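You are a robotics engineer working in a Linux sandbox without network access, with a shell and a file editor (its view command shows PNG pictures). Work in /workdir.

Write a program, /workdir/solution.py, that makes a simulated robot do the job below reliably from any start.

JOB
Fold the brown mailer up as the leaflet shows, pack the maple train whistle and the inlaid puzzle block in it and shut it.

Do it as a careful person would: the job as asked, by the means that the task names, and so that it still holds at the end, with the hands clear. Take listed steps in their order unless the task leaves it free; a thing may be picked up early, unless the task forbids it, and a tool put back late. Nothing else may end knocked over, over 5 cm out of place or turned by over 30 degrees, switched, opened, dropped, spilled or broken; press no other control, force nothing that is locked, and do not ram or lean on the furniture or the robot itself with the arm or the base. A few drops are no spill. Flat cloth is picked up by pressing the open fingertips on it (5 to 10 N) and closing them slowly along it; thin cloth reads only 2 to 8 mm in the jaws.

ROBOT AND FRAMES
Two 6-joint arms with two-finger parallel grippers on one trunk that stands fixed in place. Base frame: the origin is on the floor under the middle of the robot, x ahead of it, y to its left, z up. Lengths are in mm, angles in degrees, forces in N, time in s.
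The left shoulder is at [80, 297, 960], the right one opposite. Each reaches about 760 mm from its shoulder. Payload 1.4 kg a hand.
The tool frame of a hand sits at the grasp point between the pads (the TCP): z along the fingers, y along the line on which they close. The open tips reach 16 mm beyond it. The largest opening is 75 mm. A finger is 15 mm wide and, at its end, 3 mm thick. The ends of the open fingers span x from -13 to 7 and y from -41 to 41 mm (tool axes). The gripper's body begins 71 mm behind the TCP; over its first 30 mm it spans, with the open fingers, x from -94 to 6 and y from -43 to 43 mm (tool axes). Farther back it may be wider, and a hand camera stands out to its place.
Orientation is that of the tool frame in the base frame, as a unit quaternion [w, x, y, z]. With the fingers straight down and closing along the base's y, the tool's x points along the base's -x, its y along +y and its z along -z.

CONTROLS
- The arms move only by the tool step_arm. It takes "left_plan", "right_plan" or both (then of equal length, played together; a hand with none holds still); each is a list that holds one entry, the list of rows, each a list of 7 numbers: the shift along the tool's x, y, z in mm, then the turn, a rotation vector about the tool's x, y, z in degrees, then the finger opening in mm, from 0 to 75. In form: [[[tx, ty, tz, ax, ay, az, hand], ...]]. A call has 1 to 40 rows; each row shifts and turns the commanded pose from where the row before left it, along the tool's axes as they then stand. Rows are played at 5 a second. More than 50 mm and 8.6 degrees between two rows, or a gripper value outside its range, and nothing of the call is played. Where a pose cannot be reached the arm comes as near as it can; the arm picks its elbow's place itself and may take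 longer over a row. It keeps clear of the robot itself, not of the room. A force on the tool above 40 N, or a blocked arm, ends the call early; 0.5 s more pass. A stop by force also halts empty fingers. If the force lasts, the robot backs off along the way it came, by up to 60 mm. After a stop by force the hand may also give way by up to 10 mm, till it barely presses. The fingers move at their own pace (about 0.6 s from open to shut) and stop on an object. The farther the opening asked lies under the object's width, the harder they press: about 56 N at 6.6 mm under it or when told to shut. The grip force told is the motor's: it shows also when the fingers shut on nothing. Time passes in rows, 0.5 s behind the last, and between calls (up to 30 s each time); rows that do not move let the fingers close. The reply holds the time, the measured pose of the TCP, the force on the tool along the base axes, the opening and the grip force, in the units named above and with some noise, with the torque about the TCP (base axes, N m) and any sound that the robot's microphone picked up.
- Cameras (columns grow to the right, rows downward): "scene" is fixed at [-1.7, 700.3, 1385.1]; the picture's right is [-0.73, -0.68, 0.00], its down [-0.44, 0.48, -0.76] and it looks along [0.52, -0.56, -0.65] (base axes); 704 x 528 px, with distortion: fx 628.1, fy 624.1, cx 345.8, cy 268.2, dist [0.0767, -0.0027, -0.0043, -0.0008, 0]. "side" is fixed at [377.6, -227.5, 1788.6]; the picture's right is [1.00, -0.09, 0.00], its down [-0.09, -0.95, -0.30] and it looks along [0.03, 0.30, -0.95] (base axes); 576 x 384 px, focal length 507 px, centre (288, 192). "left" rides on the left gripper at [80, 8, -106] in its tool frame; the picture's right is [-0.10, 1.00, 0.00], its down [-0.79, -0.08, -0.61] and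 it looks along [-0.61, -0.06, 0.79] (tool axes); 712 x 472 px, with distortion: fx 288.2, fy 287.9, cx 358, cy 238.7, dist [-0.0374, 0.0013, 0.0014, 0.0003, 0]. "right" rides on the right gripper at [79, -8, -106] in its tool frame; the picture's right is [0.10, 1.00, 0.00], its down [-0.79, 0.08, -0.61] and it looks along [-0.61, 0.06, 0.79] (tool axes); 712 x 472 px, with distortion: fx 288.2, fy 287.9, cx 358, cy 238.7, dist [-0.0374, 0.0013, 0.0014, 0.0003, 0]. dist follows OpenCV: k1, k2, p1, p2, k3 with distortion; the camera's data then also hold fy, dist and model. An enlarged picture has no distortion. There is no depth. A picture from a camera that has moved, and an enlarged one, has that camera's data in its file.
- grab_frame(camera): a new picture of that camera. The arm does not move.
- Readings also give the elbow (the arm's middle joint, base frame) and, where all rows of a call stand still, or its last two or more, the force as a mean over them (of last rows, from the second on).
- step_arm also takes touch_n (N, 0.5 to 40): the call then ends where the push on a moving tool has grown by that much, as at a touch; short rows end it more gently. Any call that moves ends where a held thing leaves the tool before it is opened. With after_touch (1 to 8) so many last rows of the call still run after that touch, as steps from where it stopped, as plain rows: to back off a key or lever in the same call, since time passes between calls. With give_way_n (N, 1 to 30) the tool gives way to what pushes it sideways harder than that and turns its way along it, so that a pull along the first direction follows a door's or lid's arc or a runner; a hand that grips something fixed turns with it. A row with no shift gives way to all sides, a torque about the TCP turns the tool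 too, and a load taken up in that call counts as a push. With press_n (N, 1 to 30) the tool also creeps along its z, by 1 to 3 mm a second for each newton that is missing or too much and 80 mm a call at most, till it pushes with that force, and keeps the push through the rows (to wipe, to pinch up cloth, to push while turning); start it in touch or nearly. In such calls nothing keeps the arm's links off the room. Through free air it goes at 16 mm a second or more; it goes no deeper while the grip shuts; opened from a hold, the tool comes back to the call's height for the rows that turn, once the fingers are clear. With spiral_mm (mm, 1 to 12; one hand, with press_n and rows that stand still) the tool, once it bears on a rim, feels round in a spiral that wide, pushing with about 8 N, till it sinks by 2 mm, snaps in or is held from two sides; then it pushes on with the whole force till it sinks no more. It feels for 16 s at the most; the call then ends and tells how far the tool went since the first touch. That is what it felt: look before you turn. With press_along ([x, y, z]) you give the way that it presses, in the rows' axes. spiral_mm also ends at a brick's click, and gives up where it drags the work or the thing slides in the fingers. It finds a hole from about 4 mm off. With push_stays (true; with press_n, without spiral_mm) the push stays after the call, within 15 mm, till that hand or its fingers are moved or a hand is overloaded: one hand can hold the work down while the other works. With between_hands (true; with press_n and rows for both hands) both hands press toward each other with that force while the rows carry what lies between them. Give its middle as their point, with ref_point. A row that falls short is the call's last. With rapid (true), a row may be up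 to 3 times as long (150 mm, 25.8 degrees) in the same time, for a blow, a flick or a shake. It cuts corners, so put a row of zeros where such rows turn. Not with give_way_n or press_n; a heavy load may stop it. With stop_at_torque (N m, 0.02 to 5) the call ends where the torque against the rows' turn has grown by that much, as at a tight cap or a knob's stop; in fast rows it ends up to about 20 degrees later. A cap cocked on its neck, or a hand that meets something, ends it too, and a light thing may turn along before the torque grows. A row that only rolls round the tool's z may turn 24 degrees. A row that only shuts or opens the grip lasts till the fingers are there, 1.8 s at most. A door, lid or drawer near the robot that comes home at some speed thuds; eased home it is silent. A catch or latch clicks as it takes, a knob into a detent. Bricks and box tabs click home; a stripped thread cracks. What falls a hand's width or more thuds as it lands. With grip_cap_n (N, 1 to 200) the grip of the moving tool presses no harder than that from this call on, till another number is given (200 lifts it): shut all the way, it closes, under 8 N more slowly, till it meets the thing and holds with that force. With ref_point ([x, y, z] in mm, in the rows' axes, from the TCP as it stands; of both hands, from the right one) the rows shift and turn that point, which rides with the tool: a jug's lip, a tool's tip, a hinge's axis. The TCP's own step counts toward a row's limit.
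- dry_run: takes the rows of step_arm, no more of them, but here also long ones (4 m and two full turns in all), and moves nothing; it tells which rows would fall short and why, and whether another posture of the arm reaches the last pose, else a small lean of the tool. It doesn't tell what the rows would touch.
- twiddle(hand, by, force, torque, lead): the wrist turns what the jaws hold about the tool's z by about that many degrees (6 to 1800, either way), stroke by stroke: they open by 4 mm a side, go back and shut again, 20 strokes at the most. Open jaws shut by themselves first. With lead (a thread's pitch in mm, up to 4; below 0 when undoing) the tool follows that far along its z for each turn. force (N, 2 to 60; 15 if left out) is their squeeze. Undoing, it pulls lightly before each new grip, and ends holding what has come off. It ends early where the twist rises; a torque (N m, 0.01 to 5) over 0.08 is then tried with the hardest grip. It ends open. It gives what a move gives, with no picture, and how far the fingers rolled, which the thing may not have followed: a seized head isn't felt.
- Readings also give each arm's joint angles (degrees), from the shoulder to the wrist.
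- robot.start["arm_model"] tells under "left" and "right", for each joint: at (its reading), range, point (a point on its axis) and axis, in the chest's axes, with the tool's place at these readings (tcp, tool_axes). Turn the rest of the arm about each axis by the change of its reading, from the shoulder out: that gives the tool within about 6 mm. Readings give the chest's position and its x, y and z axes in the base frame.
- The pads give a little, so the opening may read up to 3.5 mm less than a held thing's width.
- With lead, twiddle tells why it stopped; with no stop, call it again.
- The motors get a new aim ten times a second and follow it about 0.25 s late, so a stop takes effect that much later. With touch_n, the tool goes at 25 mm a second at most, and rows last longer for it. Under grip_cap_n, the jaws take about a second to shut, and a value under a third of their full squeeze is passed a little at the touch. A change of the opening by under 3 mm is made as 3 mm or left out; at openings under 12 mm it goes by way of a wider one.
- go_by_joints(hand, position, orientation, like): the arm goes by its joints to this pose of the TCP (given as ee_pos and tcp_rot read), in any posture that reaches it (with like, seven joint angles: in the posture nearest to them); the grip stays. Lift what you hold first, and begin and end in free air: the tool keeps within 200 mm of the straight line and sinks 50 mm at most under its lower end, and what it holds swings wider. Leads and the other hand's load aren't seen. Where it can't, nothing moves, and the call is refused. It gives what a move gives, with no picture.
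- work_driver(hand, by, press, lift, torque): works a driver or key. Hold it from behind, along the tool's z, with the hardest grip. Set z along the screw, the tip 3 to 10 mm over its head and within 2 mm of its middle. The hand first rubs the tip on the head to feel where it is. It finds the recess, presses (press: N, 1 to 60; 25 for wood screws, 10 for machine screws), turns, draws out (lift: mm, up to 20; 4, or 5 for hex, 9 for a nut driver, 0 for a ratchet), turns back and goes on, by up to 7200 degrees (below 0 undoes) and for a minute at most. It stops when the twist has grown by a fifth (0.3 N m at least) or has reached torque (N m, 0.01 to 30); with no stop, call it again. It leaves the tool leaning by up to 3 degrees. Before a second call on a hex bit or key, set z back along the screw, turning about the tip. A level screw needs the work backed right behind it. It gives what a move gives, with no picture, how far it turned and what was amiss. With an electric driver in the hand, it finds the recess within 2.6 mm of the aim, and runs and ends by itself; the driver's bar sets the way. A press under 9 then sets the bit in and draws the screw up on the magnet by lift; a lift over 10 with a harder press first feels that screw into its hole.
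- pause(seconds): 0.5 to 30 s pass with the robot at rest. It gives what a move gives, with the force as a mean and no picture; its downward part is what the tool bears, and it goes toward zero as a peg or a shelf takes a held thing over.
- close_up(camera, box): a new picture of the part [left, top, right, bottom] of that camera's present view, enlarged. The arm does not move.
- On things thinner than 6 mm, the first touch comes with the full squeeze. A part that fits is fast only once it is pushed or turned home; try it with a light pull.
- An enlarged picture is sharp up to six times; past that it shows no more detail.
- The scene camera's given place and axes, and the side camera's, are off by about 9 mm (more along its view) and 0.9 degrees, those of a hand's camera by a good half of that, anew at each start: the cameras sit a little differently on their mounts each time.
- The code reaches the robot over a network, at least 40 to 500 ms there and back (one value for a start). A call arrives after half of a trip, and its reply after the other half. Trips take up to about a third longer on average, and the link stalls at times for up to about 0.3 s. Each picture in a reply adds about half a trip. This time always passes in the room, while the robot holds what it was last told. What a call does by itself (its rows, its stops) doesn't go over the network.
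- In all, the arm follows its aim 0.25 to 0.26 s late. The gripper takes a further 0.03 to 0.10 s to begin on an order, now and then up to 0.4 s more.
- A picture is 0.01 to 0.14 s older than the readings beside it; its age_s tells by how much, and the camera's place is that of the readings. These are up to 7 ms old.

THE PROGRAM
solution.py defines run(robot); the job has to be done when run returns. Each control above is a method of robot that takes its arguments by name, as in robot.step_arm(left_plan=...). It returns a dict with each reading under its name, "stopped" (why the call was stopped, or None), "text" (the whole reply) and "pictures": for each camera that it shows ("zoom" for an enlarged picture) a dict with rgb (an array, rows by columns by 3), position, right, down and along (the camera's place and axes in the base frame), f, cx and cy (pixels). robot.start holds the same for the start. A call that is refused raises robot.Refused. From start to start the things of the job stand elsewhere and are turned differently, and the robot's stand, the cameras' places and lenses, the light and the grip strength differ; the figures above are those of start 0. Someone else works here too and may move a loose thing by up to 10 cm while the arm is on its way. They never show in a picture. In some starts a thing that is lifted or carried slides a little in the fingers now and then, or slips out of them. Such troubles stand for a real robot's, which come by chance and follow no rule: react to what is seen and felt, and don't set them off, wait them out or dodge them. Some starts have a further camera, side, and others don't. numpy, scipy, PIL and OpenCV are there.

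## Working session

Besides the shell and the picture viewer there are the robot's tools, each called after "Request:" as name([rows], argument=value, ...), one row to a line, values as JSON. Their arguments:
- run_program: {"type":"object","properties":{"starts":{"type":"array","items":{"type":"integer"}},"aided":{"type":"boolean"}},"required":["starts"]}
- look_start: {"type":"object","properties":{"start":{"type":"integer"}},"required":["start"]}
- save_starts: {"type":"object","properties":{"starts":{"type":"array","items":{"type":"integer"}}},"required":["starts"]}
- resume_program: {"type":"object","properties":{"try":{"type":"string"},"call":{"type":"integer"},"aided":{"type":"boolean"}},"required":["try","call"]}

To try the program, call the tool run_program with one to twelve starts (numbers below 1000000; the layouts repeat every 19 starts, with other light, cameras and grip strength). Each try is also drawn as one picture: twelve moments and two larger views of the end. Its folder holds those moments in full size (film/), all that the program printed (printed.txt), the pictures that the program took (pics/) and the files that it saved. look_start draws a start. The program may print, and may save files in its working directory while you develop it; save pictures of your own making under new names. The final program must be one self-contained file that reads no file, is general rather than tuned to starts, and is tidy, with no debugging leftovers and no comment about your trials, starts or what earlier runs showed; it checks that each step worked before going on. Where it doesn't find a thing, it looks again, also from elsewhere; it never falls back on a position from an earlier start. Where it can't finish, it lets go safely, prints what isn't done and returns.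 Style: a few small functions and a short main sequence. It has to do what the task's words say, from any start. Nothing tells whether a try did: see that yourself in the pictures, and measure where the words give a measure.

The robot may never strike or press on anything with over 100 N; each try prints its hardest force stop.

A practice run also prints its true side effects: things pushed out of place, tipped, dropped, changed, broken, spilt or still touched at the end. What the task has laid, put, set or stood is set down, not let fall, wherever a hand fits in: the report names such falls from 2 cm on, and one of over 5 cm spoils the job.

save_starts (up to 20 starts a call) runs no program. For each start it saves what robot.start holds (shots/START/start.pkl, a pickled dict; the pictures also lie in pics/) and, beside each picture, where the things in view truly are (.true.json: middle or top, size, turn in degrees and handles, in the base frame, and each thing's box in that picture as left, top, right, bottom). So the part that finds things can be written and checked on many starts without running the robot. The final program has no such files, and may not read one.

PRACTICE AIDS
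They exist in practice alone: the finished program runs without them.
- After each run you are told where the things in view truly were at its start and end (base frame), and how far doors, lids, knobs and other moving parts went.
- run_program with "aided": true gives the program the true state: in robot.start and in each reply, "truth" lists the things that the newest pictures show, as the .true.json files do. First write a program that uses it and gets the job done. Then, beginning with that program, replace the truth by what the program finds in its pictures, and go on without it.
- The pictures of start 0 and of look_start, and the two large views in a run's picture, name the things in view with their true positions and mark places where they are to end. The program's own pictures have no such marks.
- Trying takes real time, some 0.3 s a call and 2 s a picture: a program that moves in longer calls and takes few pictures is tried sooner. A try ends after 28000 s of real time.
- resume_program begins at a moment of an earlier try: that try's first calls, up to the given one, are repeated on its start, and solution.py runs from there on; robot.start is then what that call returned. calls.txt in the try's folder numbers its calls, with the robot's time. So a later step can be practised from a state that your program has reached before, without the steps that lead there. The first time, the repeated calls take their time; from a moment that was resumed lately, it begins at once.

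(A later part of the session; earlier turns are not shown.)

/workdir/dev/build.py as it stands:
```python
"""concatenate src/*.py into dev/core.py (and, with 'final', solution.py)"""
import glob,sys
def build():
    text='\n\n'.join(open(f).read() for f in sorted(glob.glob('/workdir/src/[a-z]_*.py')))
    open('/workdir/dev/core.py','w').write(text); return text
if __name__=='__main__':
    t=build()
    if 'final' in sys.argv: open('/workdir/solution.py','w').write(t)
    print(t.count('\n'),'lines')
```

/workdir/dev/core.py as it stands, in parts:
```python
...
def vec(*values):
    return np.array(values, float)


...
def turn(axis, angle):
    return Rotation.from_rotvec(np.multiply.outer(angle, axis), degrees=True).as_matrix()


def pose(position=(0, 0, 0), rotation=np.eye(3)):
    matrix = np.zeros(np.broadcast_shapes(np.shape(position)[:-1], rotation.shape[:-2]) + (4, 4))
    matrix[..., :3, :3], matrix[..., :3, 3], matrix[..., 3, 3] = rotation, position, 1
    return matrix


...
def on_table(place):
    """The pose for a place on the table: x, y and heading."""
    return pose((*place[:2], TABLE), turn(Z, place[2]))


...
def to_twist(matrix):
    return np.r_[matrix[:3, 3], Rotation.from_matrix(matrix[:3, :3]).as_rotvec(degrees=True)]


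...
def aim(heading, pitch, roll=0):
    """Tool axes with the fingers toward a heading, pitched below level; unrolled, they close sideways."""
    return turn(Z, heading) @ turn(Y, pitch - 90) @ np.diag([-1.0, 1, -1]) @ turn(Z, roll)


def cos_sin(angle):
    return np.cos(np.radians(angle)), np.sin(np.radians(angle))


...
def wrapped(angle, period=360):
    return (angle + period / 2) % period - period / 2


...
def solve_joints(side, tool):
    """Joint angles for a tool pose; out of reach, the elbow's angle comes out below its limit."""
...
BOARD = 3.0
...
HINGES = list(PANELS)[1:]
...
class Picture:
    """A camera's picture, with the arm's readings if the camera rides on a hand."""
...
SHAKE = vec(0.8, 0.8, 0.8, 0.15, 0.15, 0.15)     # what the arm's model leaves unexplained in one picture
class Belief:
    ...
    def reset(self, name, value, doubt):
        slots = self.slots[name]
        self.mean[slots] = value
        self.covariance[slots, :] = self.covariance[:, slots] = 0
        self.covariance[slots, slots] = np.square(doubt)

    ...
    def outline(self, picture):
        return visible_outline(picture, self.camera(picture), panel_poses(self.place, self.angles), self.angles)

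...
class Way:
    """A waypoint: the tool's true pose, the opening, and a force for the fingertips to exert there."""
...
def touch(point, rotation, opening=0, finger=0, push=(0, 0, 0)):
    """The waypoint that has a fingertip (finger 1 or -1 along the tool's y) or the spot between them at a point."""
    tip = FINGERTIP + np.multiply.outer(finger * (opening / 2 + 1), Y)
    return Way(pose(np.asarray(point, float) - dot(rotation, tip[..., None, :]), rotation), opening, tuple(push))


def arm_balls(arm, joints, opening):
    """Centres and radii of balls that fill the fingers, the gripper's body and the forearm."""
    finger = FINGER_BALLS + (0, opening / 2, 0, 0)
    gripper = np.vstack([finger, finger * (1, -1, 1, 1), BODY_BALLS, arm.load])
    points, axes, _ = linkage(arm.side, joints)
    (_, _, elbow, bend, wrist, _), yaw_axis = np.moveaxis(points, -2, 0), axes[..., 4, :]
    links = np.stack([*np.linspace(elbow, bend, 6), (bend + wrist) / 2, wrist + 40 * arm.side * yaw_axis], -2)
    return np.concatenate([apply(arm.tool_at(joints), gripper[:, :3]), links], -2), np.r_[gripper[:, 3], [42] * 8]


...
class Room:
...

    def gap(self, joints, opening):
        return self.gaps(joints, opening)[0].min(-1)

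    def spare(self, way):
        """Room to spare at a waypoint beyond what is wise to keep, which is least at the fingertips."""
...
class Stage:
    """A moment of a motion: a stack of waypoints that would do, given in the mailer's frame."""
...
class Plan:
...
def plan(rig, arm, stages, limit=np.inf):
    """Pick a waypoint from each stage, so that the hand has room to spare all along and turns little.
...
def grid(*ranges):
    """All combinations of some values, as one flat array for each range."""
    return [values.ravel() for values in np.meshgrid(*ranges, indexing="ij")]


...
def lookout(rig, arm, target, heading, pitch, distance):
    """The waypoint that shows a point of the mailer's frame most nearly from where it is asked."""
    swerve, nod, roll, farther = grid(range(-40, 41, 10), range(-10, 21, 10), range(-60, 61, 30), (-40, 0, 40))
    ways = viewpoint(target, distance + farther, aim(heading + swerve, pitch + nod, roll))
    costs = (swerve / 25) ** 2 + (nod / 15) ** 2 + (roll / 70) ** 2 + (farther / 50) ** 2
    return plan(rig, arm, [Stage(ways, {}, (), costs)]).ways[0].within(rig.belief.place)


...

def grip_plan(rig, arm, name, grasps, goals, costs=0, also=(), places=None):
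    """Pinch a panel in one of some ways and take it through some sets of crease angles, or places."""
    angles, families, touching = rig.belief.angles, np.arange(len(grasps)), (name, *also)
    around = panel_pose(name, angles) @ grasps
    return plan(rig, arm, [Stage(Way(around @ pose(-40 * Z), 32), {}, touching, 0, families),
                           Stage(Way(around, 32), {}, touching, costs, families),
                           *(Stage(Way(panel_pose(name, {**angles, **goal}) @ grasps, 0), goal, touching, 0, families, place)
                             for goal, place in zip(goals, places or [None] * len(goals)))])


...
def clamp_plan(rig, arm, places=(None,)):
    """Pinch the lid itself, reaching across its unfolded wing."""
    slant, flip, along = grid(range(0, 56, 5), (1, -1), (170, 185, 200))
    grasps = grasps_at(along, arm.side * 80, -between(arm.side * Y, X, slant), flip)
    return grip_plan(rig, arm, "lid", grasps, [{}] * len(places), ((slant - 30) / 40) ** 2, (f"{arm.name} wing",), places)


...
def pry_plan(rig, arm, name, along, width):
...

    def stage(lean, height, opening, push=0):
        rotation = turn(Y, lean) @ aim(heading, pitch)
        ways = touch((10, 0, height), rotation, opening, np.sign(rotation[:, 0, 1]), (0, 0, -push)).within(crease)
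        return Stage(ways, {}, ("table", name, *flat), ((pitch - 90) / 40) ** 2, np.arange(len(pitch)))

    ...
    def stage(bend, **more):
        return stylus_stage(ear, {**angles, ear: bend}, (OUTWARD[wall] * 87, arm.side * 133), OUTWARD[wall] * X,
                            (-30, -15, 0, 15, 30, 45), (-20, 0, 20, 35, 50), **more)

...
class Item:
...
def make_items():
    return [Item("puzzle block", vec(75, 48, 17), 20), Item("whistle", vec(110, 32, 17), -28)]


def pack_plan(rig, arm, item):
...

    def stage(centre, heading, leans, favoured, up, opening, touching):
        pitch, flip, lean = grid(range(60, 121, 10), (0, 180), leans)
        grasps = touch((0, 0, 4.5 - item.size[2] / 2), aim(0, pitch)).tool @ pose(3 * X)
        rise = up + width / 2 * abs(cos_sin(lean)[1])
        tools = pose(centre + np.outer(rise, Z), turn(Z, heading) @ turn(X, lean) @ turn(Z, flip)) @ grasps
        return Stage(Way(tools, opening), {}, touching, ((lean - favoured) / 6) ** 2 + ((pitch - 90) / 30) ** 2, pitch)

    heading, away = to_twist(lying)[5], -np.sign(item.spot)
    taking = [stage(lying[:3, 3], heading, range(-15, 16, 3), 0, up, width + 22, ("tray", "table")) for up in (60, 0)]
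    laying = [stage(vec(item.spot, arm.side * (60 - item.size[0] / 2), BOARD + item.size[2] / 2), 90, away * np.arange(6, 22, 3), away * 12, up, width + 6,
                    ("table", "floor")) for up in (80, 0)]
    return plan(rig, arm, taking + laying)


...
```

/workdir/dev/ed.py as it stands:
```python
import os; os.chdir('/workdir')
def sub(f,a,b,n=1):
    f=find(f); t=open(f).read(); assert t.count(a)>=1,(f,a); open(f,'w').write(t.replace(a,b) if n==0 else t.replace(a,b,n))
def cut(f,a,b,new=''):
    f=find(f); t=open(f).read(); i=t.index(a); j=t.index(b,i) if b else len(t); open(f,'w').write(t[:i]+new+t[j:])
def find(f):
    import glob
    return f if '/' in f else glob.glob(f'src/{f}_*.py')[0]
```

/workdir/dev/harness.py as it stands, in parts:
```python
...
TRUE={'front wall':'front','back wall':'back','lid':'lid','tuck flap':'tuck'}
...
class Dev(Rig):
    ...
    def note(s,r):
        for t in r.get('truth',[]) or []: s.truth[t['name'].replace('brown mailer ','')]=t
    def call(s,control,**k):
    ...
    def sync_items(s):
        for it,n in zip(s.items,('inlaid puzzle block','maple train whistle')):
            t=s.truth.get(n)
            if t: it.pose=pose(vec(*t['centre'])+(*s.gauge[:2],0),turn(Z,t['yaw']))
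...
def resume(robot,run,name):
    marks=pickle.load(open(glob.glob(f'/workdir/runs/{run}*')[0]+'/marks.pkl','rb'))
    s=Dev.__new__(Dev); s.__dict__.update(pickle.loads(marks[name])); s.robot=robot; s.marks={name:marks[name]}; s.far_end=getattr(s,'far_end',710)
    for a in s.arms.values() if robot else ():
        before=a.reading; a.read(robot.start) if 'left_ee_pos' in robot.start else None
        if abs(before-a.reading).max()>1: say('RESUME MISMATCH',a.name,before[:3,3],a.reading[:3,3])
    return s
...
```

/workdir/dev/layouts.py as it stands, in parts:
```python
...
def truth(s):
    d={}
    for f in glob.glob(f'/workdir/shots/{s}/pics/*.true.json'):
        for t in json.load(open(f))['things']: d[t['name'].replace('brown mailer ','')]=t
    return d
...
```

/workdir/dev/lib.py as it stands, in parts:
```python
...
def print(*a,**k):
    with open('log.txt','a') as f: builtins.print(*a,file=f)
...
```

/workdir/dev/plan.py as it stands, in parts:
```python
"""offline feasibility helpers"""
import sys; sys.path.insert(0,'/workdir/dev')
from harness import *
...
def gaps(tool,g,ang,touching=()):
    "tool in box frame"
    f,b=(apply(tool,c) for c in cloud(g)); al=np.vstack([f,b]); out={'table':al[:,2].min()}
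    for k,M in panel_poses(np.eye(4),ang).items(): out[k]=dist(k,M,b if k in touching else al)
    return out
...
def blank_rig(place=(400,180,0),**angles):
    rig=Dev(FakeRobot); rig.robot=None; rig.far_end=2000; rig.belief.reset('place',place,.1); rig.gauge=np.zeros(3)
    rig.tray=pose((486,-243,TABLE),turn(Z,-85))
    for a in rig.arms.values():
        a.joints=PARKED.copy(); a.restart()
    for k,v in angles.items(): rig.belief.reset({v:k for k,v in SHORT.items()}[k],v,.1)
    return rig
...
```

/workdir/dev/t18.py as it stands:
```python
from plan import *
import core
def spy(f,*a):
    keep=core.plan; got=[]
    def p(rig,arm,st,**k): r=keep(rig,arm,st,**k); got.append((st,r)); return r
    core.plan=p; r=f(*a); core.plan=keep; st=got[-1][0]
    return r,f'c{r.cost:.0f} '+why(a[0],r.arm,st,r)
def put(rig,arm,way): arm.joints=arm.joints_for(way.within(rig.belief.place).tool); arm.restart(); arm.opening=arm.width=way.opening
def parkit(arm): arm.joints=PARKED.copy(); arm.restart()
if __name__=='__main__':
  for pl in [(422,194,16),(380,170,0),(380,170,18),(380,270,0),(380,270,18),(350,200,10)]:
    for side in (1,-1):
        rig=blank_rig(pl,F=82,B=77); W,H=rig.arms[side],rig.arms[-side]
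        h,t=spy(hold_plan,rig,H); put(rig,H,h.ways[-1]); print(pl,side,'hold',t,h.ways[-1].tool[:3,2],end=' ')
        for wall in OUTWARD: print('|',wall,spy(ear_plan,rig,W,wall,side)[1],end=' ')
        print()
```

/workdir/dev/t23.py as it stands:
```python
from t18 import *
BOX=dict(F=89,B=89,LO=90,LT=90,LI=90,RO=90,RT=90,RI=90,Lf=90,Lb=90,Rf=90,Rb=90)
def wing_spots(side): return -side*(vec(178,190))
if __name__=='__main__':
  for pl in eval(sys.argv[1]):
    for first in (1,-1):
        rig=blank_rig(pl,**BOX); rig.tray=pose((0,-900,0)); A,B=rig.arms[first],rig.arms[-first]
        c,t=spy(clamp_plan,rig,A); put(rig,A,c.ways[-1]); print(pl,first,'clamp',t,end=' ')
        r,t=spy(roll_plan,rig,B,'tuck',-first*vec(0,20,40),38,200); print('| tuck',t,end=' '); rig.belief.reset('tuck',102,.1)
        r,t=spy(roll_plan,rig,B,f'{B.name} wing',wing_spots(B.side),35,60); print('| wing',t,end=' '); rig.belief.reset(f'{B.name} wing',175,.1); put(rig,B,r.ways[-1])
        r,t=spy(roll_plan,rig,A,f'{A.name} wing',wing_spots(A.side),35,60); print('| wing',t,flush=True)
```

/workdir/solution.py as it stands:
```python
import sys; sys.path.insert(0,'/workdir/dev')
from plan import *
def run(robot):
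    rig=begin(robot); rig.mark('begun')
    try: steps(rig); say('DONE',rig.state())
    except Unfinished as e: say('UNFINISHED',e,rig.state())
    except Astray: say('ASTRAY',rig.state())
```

View /workdir/my/m.png

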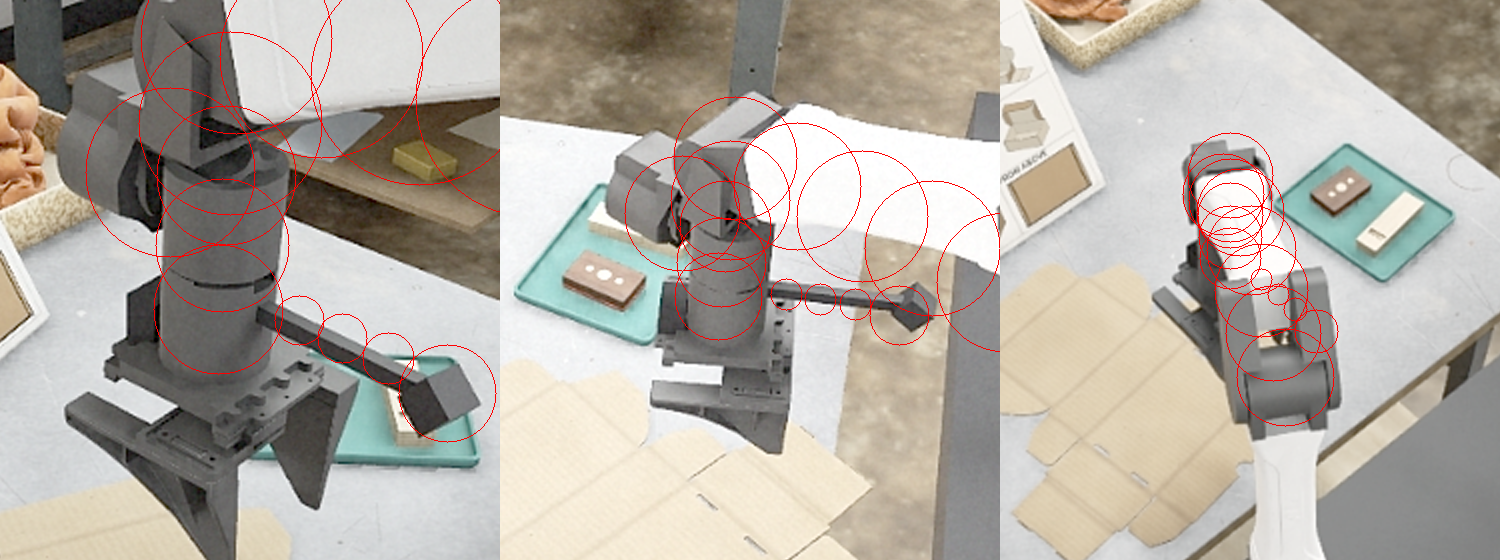

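```bash
cd /workdir; python3 - <<'E'
import sys; sys.path.insert(0,'/workdir/dev')
from ed import *
sub('f','(bend + wrist) / 2, wrist + 40 * arm.side * yaw_axis], -2)','(bend + wrist) / 2, motor, motor + (bend - wrist) * 0.45], -2)')
sub('f','''    (_, _, elbow, bend, wrist, _), yaw_axis = np.moveaxis(points, -2, 0), axes[..., 4, :]
''','''    _, _, elbow, bend, wrist, _ = np.moveaxis(points, -2, 0)
    motor = wrist + 56 * arm.side * axes[..., 4, :]
''')
sub('f','[42] * 8]','[42] * 9]')
sub('f','''    def gap(self, joints, opening):
        return self.gaps(joints, opening)[0].min(-1)
''','''    def gap(self, joints, opening):
        """The least room, with the space between the fingers taken as filled."""
        return np.minimum(self.gaps(joints, opening)[0], self.gaps(joints, 0)[0]).min(-1)
''')
sub('f','def grip_plan(rig, arm, name, grasps, goals, costs=0, also=(), places=None):','def grip_plan(rig, arm, name, grasps, goals, costs=0, also=(), places=None, back=40):')
sub('f','around @ pose(-40 * Z)','around @ pose(-back * Z)')
sub('f','(f"{arm.name} wing",), places)','(f"{arm.name} wing",), places, 85)')
E
cd dev; python3 build.py; cat > obs.py <<'E'
"""recorded pictures with their truth"""
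from plan import *
import types
def load(run,n):
    d=glob.glob(f'/workdir/runs/{run}*')[0]; o=pickle.load(open(f'{d}/obs/{n:03d}.pkl','rb'))
    cam=o['camera']; data=dict(o['data']); data['rgb']=cv2.imread(f'{d}/pics/{n:03d}_{cam}.png')[...,::-1].copy()
    side={'left':1,'right':-1}.get(cam); arm=None
    if side: arm=types.SimpleNamespace(side=side,reading=o['reading'][side],joints=solve_joints(side,o['reading'][side]),width=o['width'][side])
    o['pic']=Picture(cam,data,arm); T=o['truth']
    o['angles']={k:0. for k in HINGES}; o['angles'].update({TRUE[k]:t['now'] for k,t in T.items() if k in TRUE})
    m=T['brown mailer']; o['place']=vec(*m['centre'][:2],wrapped(m['yaw']+90,180)); return o
def numbers(run): return sorted(int(f[:-4]) for f in os.listdir(glob.glob(f'/workdir/runs/{run}*')[0]+'/obs'))
def heads(run):
    d=glob.glob(f'/workdir/runs/{run}*')[0]
    return [(n,(o:=pickle.load(open(f'{d}/obs/{n:03d}.pkl','rb')))['camera'],o['why']) for n in numbers(run)]
def truthful(o):
    b=copy.deepcopy(o['belief']); b.reset('place',o['place'],.5); b.reset('shake',0,SHAKE)
    for k,v in o['angles'].items(): b.reset(k,v,.3)
    return b
def draw(pic,b=None,k=1,gamma=1,good=None,outline=None):
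    im=cv2.resize((255*(pic.data['rgb'][...,::-1]/255.)**gamma).astype(np.uint8),None,fx=k,fy=k,interpolation=cv2.INTER_CUBIC)
    if b is not None or outline is not None:
        ol=outline or b.outline(pic)
        for i,q in enumerate(ol.pixels): cv2.circle(im,tuple(np.round((q+.5)*k-.5).astype(int)),1 if k>1 else 0,(0,0,255) if good is None or not good[i] else (0,160,0),-1)
    return im
def sheet(ims,c,name='m',scale=1):
    h=max(i.shape[0] for i in ims); w=max(i.shape[1] for i in ims); ims=[cv2.copyMakeBorder(i,0,h-i.shape[0],0,w-i.shape[1],0) for i in ims]
    while len(ims)%c: ims.append(ims[0]*0)
    im=np.vstack([np.hstack(ims[i:i+c]) for i in range(0,len(ims),c)])
    cv2.imwrite(f'/workdir/my/{name}.png',cv2.resize(im,None,fx=scale,fy=scale,interpolation=cv2.INTER_AREA))
def label(im,t): cv2.putText(im,str(t),(4,18),0,0.6,(0,0,255),2); return im
E
ls ../runs/060_start17/pics | head -20 | tr '\n' ' '; python3 - <<'E'
from obs import *
print(' '.join(f'{n}{c[0]}{w[0]}' for n,c,w in heads('060_start17')))
ims=[]
for n in (63,66,84,87,202,258,303,346,417,443,494,567):
    try: o=load('060_start17',n)
    except FileNotFoundError: print('no',n); continue
    ims.append(label(draw(o['pic']),n)[:400,80:640])
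sheet(ims,3)
E
```

```text
1508 lines
000_left.json 000_left.png 000_right.json 000_right.png 000_scene.json 000_scene.png 000_side.json 000_side.png 006_left.json 006_left.png 008_left.json 008_left.png 011_left.json 011_left.png 014_left.json 014_left.png 017_left.json 017_left.png 020_left.json 020_left.png 4ll 6ll 8ll 10ll 12ll 14ll 18rl 20rl 22rl 24sb 26rb 28rb 31lg 40ls 43rs 47rg 63ls 66rs 70lg 84ls 87rs 91rg 105ls 108rs 111lg 122ls 125rs 128lg 137ls 140rs 143lg 155ls 158rs 162rg 175ls 178rs 181lg 190rs 193rg 202rs 205rg 214rs 220ls 223rs 227rg 235ls 238lg 246ls 249lg 258ls 261lg 270ls 273lg 285lg 303ls 310ls 313rs 317lg 324rs 327rg 346rs 353ls 356rs 359lg 372ls 375rs 378lg 393ls 396rs 400rg 417ls 420rs 426rg 433rg 440ls 443rs 449rg 458rg 465ls 468rs 472rg 479ls 482lg 494ls 497lg 514rs 517rg 532rs 535rg 547rs 550rg 567ls 570lg 600ls 603rs[ WARN:0@0.342] global loadsave.cpp:275 findDecoder imread_('/workdir/runs/060_start17/pics/063_left.png'): can't open/read file: check file path/integrity
Traceback (most recent call last):
  File "<stdin>", line 5, in <module>
  File "/workdir/dev/obs.py", line 6, in load
    cam=o['camera']; data=dict(o['data']); data['rgb']=cv2.imread(f'{d}/pics/{n:03d}_{cam}.png')[...,::-1].copy()
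                                                       ~~~~~~~~~~~~~~~~~~~~~~~~~~~~~~~~~~~~~~~~~^^^^^^^^^^
TypeError: 'NoneType' object is not subscriptable
```

View /workdir/my/m.png

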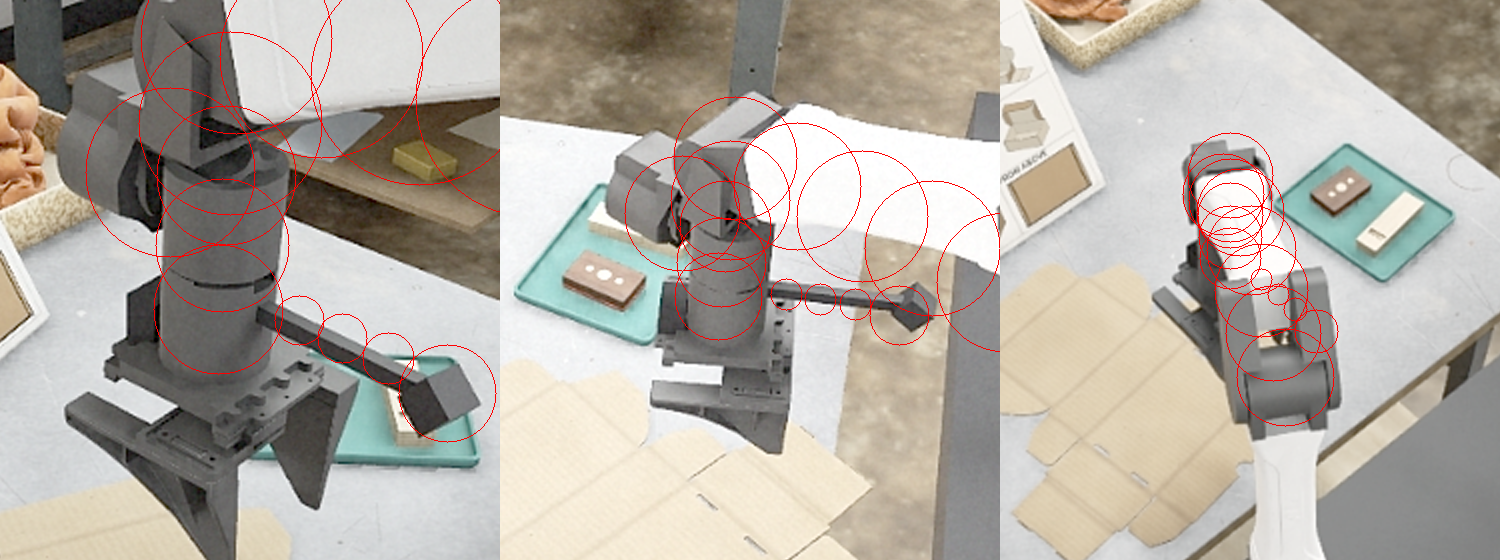

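```bash
cd /workdir/dev; python3 - <<'E'
from ed import *
sub('dev/obs.py',"cv2.imread(f'{d}/pics/{n:03d}_{cam}.png')","cv2.imread(files(d)[n])")
sub('dev/obs.py','def load(','''@cache
def files(d):
    ns=sorted(int(f[:-4]) for f in os.listdir(d+'/obs')); fs=sorted((f for f in glob.glob(d+'/pics/*.png') if not os.path.basename(f).startswith('000')),key=lambda f:int(os.path.basename(f).split('_')[0]))
    assert len(fs)>=len(ns),(len(fs),len(ns))
    return dict(zip(ns,fs[-len(ns):]))
def load(''')
E
python3 - <<'E'
from obs import *
ims=[]
for n in (63,66,84,87,202,258,303,346,417,443,494,567):
    o=load('060_start17',n)
    ims.append(label(draw(o['pic']),n)[:400,80:640])
sheet(ims,3)
E
```

```text
(no output)
```

View /workdir/my/m.png

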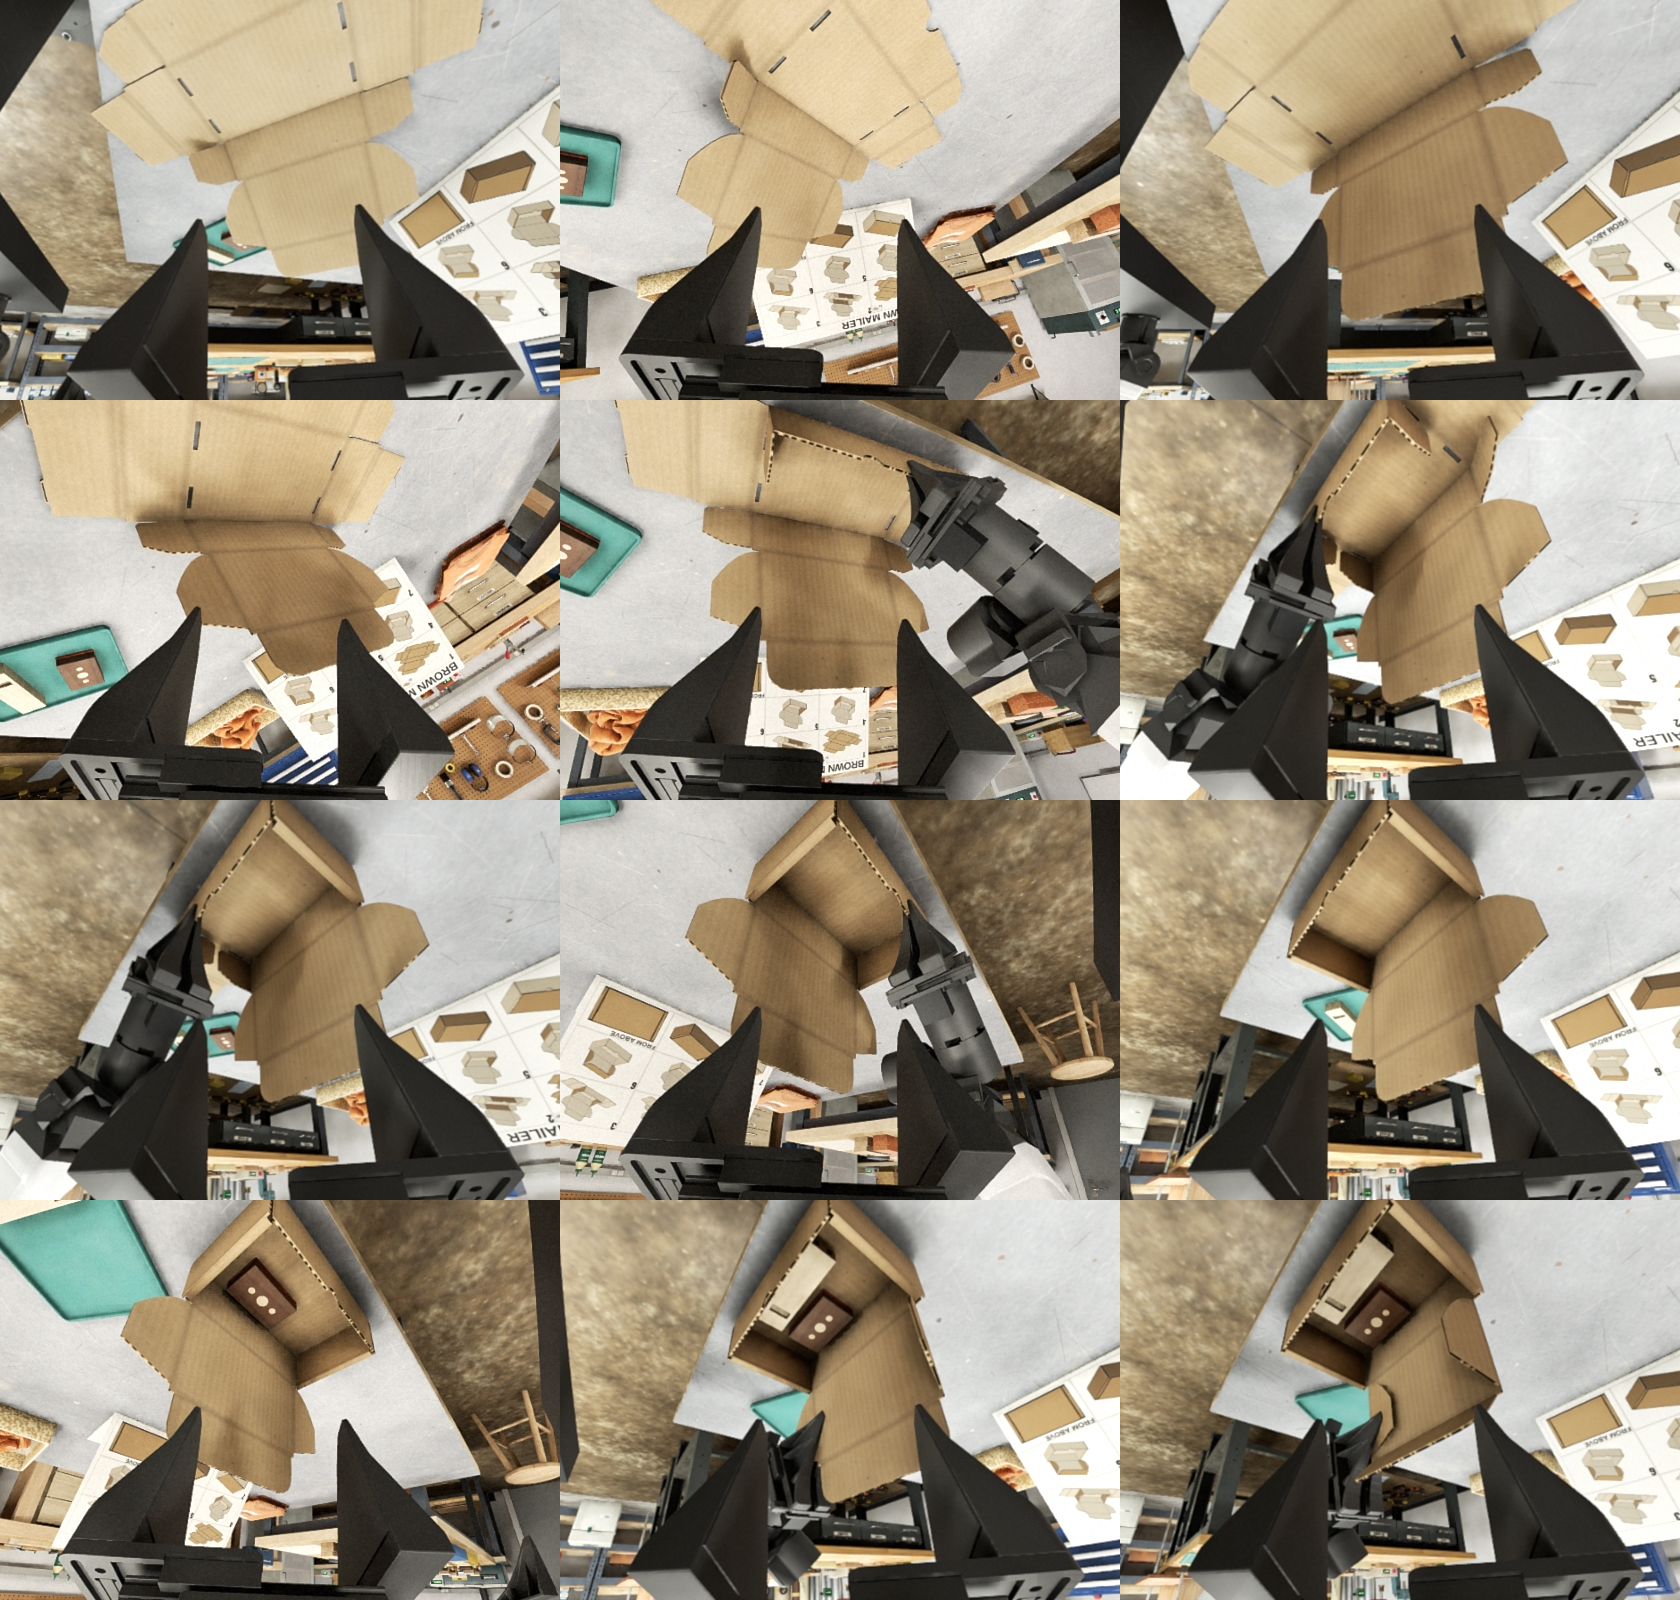

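```bash
cd /workdir/dev; python3 - <<'E'
from obs import *
ims=[]
for s in range(19):
    st=pickle.load(open(f'/workdir/shots/{s}/start.pkl','rb')); im=st['pictures']['scene']['rgb'][...,::-1]
    print(s,{k:(v['rgb'].shape[:2],round(v['f'])) for k,v in st['pictures'].items()},np.round(st['pictures']['scene']['position']))
    ims.append(label(cv2.resize(im,(320,240),interpolation=cv2.INTER_AREA),s))
sheet(ims,5)
E
```

```text
0 {'scene': ((528, 704), 628), 'right': ((472, 712), 288), 'left': ((472, 712), 288), 'side': ((384, 576), 507)} [  -2.  700. 1385.]
1 {'scene': ((528, 704), 551), 'right': ((472, 712), 288), 'left': ((472, 712), 288), 'side': ((384, 576), 462)} [  55.  706. 1350.]
2 {'scene': ((528, 704), 464), 'right': ((472, 712), 288), 'left': ((472, 712), 288), 'side': ((384, 576), 528)} [ 148. -462. 1658.]
3 {'scene': ((528, 704), 701), 'right': ((472, 712), 288), 'left': ((472, 712), 288), 'side': ((384, 576), 527)} [ 100. 1099. 1616.]
4 {'scene': ((528, 704), 603), 'right': ((472, 712), 288), 'left': ((472, 712), 288), 'side': ((384, 576), 443)} [-108.  708. 1425.]
5 {'scene': ((528, 704), 701), 'right': ((472, 712), 288), 'left': ((472, 712), 288), 'side': ((384, 576), 452)} [ 302.  866. 1801.]
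6 {'scene': ((528, 704), 520), 'right': ((472, 712), 288), 'left': ((472, 712), 288), 'side': ((384, 576), 426)} [ 324.  593. 1430.]
7 {'scene': ((528, 704), 598), 'right': ((472, 712), 288), 'left': ((472, 712), 288), 'side': ((384, 576), 408)} [ 128.  790. 1346.]
8 {'scene': ((528, 704), 701), 'right': ((472, 712), 288), 'left': ((472, 712), 288), 'side': ((384, 576), 443)} [ 369. -627. 1568.]
9 {'scene': ((528, 704), 701), 'right': ((472, 712), 288), 'left': ((472, 712), 288), 'side': ((384, 576), 408)} [-318.  720. 2212.]
10 {'scene': ((528, 704), 695), 'right': ((472, 712), 288), 'left': ((472, 712), 288), 'side': ((384, 576), 449)} [ 251. -537. 1668.]
11 {'scene': ((528, 704), 558), 'right': ((472, 712), 288), 'left': ((472, 712), 288), 'side': ((384, 576), 357)} [ 325.  662. 1400.]
12 {'scene': ((528, 704), 561), 'right': ((472, 712), 288), 'left': ((472, 712), 288), 'side': ((384, 576), 495)} [  92.  434. 1673.]
13 {'scene': ((528, 704), 638), 'right': ((472, 712), 288), 'left': ((472, 712), 288), 'side': ((384, 576), 528)} [ -79. -411. 1732.]
14 {'scene': ((528, 704), 470), 'right': ((472, 712), 288), 'left': ((472, 712), 288), 'side': ((384, 576), 432)} [ 217.  462. 1648.]
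15 {'scene': ((528, 704), 701), 'right': ((472, 712), 288), 'left': ((472, 712), 288), 'side': ((384, 576), 528)} [ -26. -619. 1924.]
16 {'scene': ((528, 704), 667), 'right': ((472, 712), 288), 'left': ((472, 712), 288), 'side': ((384, 576), 444)} [ 143.  681. 1382.]
17 {'scene': ((528, 704), 580), 'right': ((472, 712), 288), 'left': ((472, 712), 288), 'side': ((384, 576), 387)} [ 258.  762. 1421.]
18 {'scene': ((528, 704), 590), 'right': ((472, 712), 288), 'left': ((472, 712), 288), 'side': ((384, 576), 342)} [1040. -144. 1443.]
```

View /workdir/my/m.png

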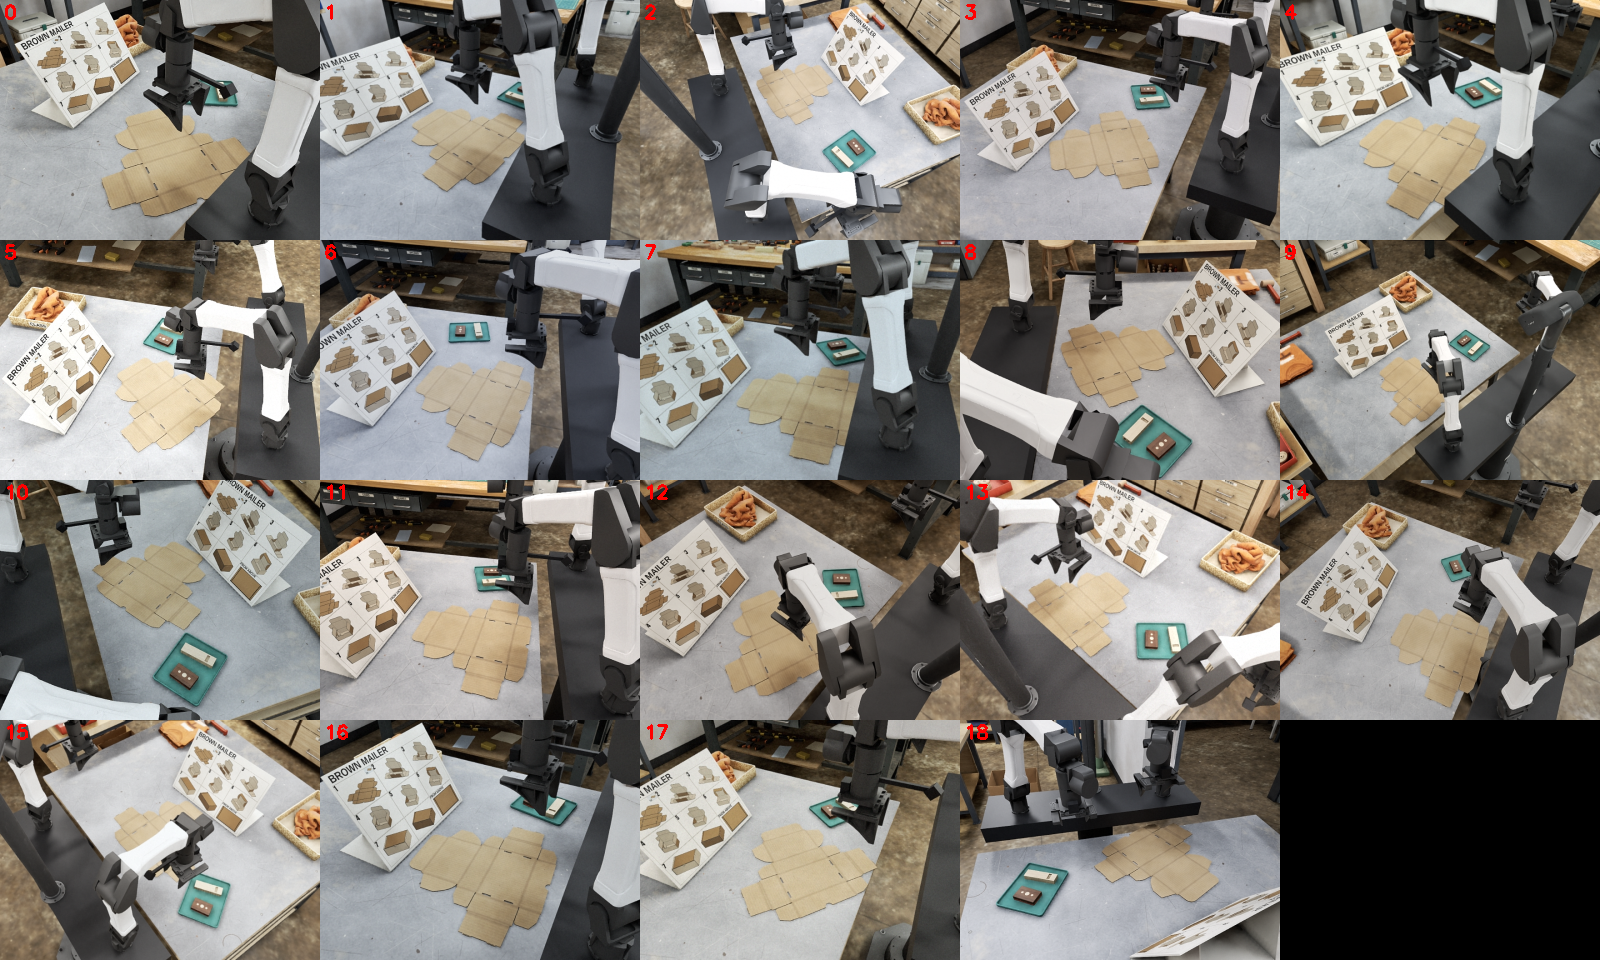

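```bash
cd /workdir/dev; python3 - <<'E'
from ed import *
sub('i','vec(75, 48, 17), 20), Item("whistle", vec(110, 32, 17), -28)','vec(75, 48, 17), 24), Item("whistle", vec(110, 32, 17), -25)')
cut('i','    def stage(','    return plan(','''    def stage(centre, heading, leans, favoured, up, opening, touching):
        pitch, flip, lean, tip = grid(range(60, 121, 10), (0, 180), leans, (-10, -5, 0, 5, 10))
        grasps = touch((0, 0, 4.5 - item.size[2] / 2), aim(0, pitch)).tool @ pose(3 * X)
        rise = up + width / 2 * abs(cos_sin(lean)[1]) + (opening < width + 10) * item.size[0] / 2 * abs(cos_sin(tip)[1])
        tools = pose(centre + np.outer(rise, Z), turn(Z, heading) @ turn(X, lean) @ turn(Y, tip) @ turn(Z, flip)) @ grasps
        costs = ((lean - favoured) / 6) ** 2 + ((pitch - 90) / 30) ** 2 + (tip / 7) ** 2 + 1e3 * (opening > width + 10) * abs(tip)
        return Stage(Way(tools, opening), {}, touching, costs, pitch)

    heading, away = to_twist(lying)[5], -np.sign(item.spot)
    taking = [stage(lying[:3, 3], heading, range(-15, 16, 3), 0, up, width + 22, ("tray", "table")) for up in (40, 0)]
    laying = [stage(vec(item.spot, arm.side * (55 - item.size[0] / 2), BOARD + item.size[2] / 2), 90, away * np.arange(4, 22, 2),
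                    away * 11, up, width + 5, ("table", "floor")) for up in (70, 0)]
''')
E
python3 build.py; cat > t30.py <<'E'
from t23 import *
import json
def items(rig,s):
    for f in glob.glob(f'/workdir/shots/{s}/pics/*.true.json'):
        for t in json.load(open(f))['things']: rig.truth[t['name']]=t
    rig.sync_items(); rig.truth={}; a,b=(it.pose for it in rig.items); rig.tray=on_table((*(a+b)[:2,3]/2,to_twist(b)[5]-3))
if __name__=='__main__':
  for pl in [(x,y,h) for x in (370,) for y in (50,130) for h in (0,-20,-35,-50)]:
    rig=blank_rig(pl,**BOX); items(rig,9)
    print(pl,'rim',spy(rim_plan,rig,rig.left)[1][:16],'|',spy(rim_plan,rig,rig.right)[1][:16],*['| '+spy(pack_plan,rig,rig.right,it)[1] for it in rig.items])
E
python3 t30.py
```

```text
1509 lines
(370, 50, 0) rim c8 2LW 2LW 2LW 2 | c25 9RW -1tuck - | c5 21j4 16tray 0lid -1lid | c8 29j6 16tray 3tuck -5F
(370, 50, -20) rim c6 2LW 2LW 2LW 2 | c11 9lid 8lid 8l | c6 21j4 16tray 0lid -1lid | c5 24j6 15tray 8tuck -1tuck
(370, 50, -35) rim c6 2LW 2LW 2LW 2 | c6 2lid 2lid 2li | c8 21j4 16tray 0lid -1lid | c5 24j6 15tray 16tuck 3F
(370, 50, -50) rim c6 2LW 2LW 2LW 2 | c6 2lid 2lid 2li | c10 21j4 16tray 0lid -1lid | c7 24j6 15tray 16tuck 2F
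(370, 130, 0) rim c6 2LW 2LW 2LW 2 | c15 9RW 4tuck 4t | c6 24j4 15tray 0lid -1lid | c15 24j6 15tray 4j3 -7tuck
(370, 130, -20) rim c6 2LW 2LW 2LW 2 | c8 2lid 1tuck 1t | c7 24j4 15tray 0lid -1lid | c6 19j6 14tray 14tuck -0F
(370, 130, -35) rim c6 2LW 2LW 2LW 2 | c6 2lid 2lid 2li | c9 24j4 15tray -1j3 -1lid | c6 24j6 15tray 4j3 4tuck
(370, 130, -50) rim c6 2LW 2LW 2LW 2 | c6 2lid 2lid 2li | c11 24j4 15tray 0lid -1lid | c8 24j6 15tray 8j3 4tuck
```

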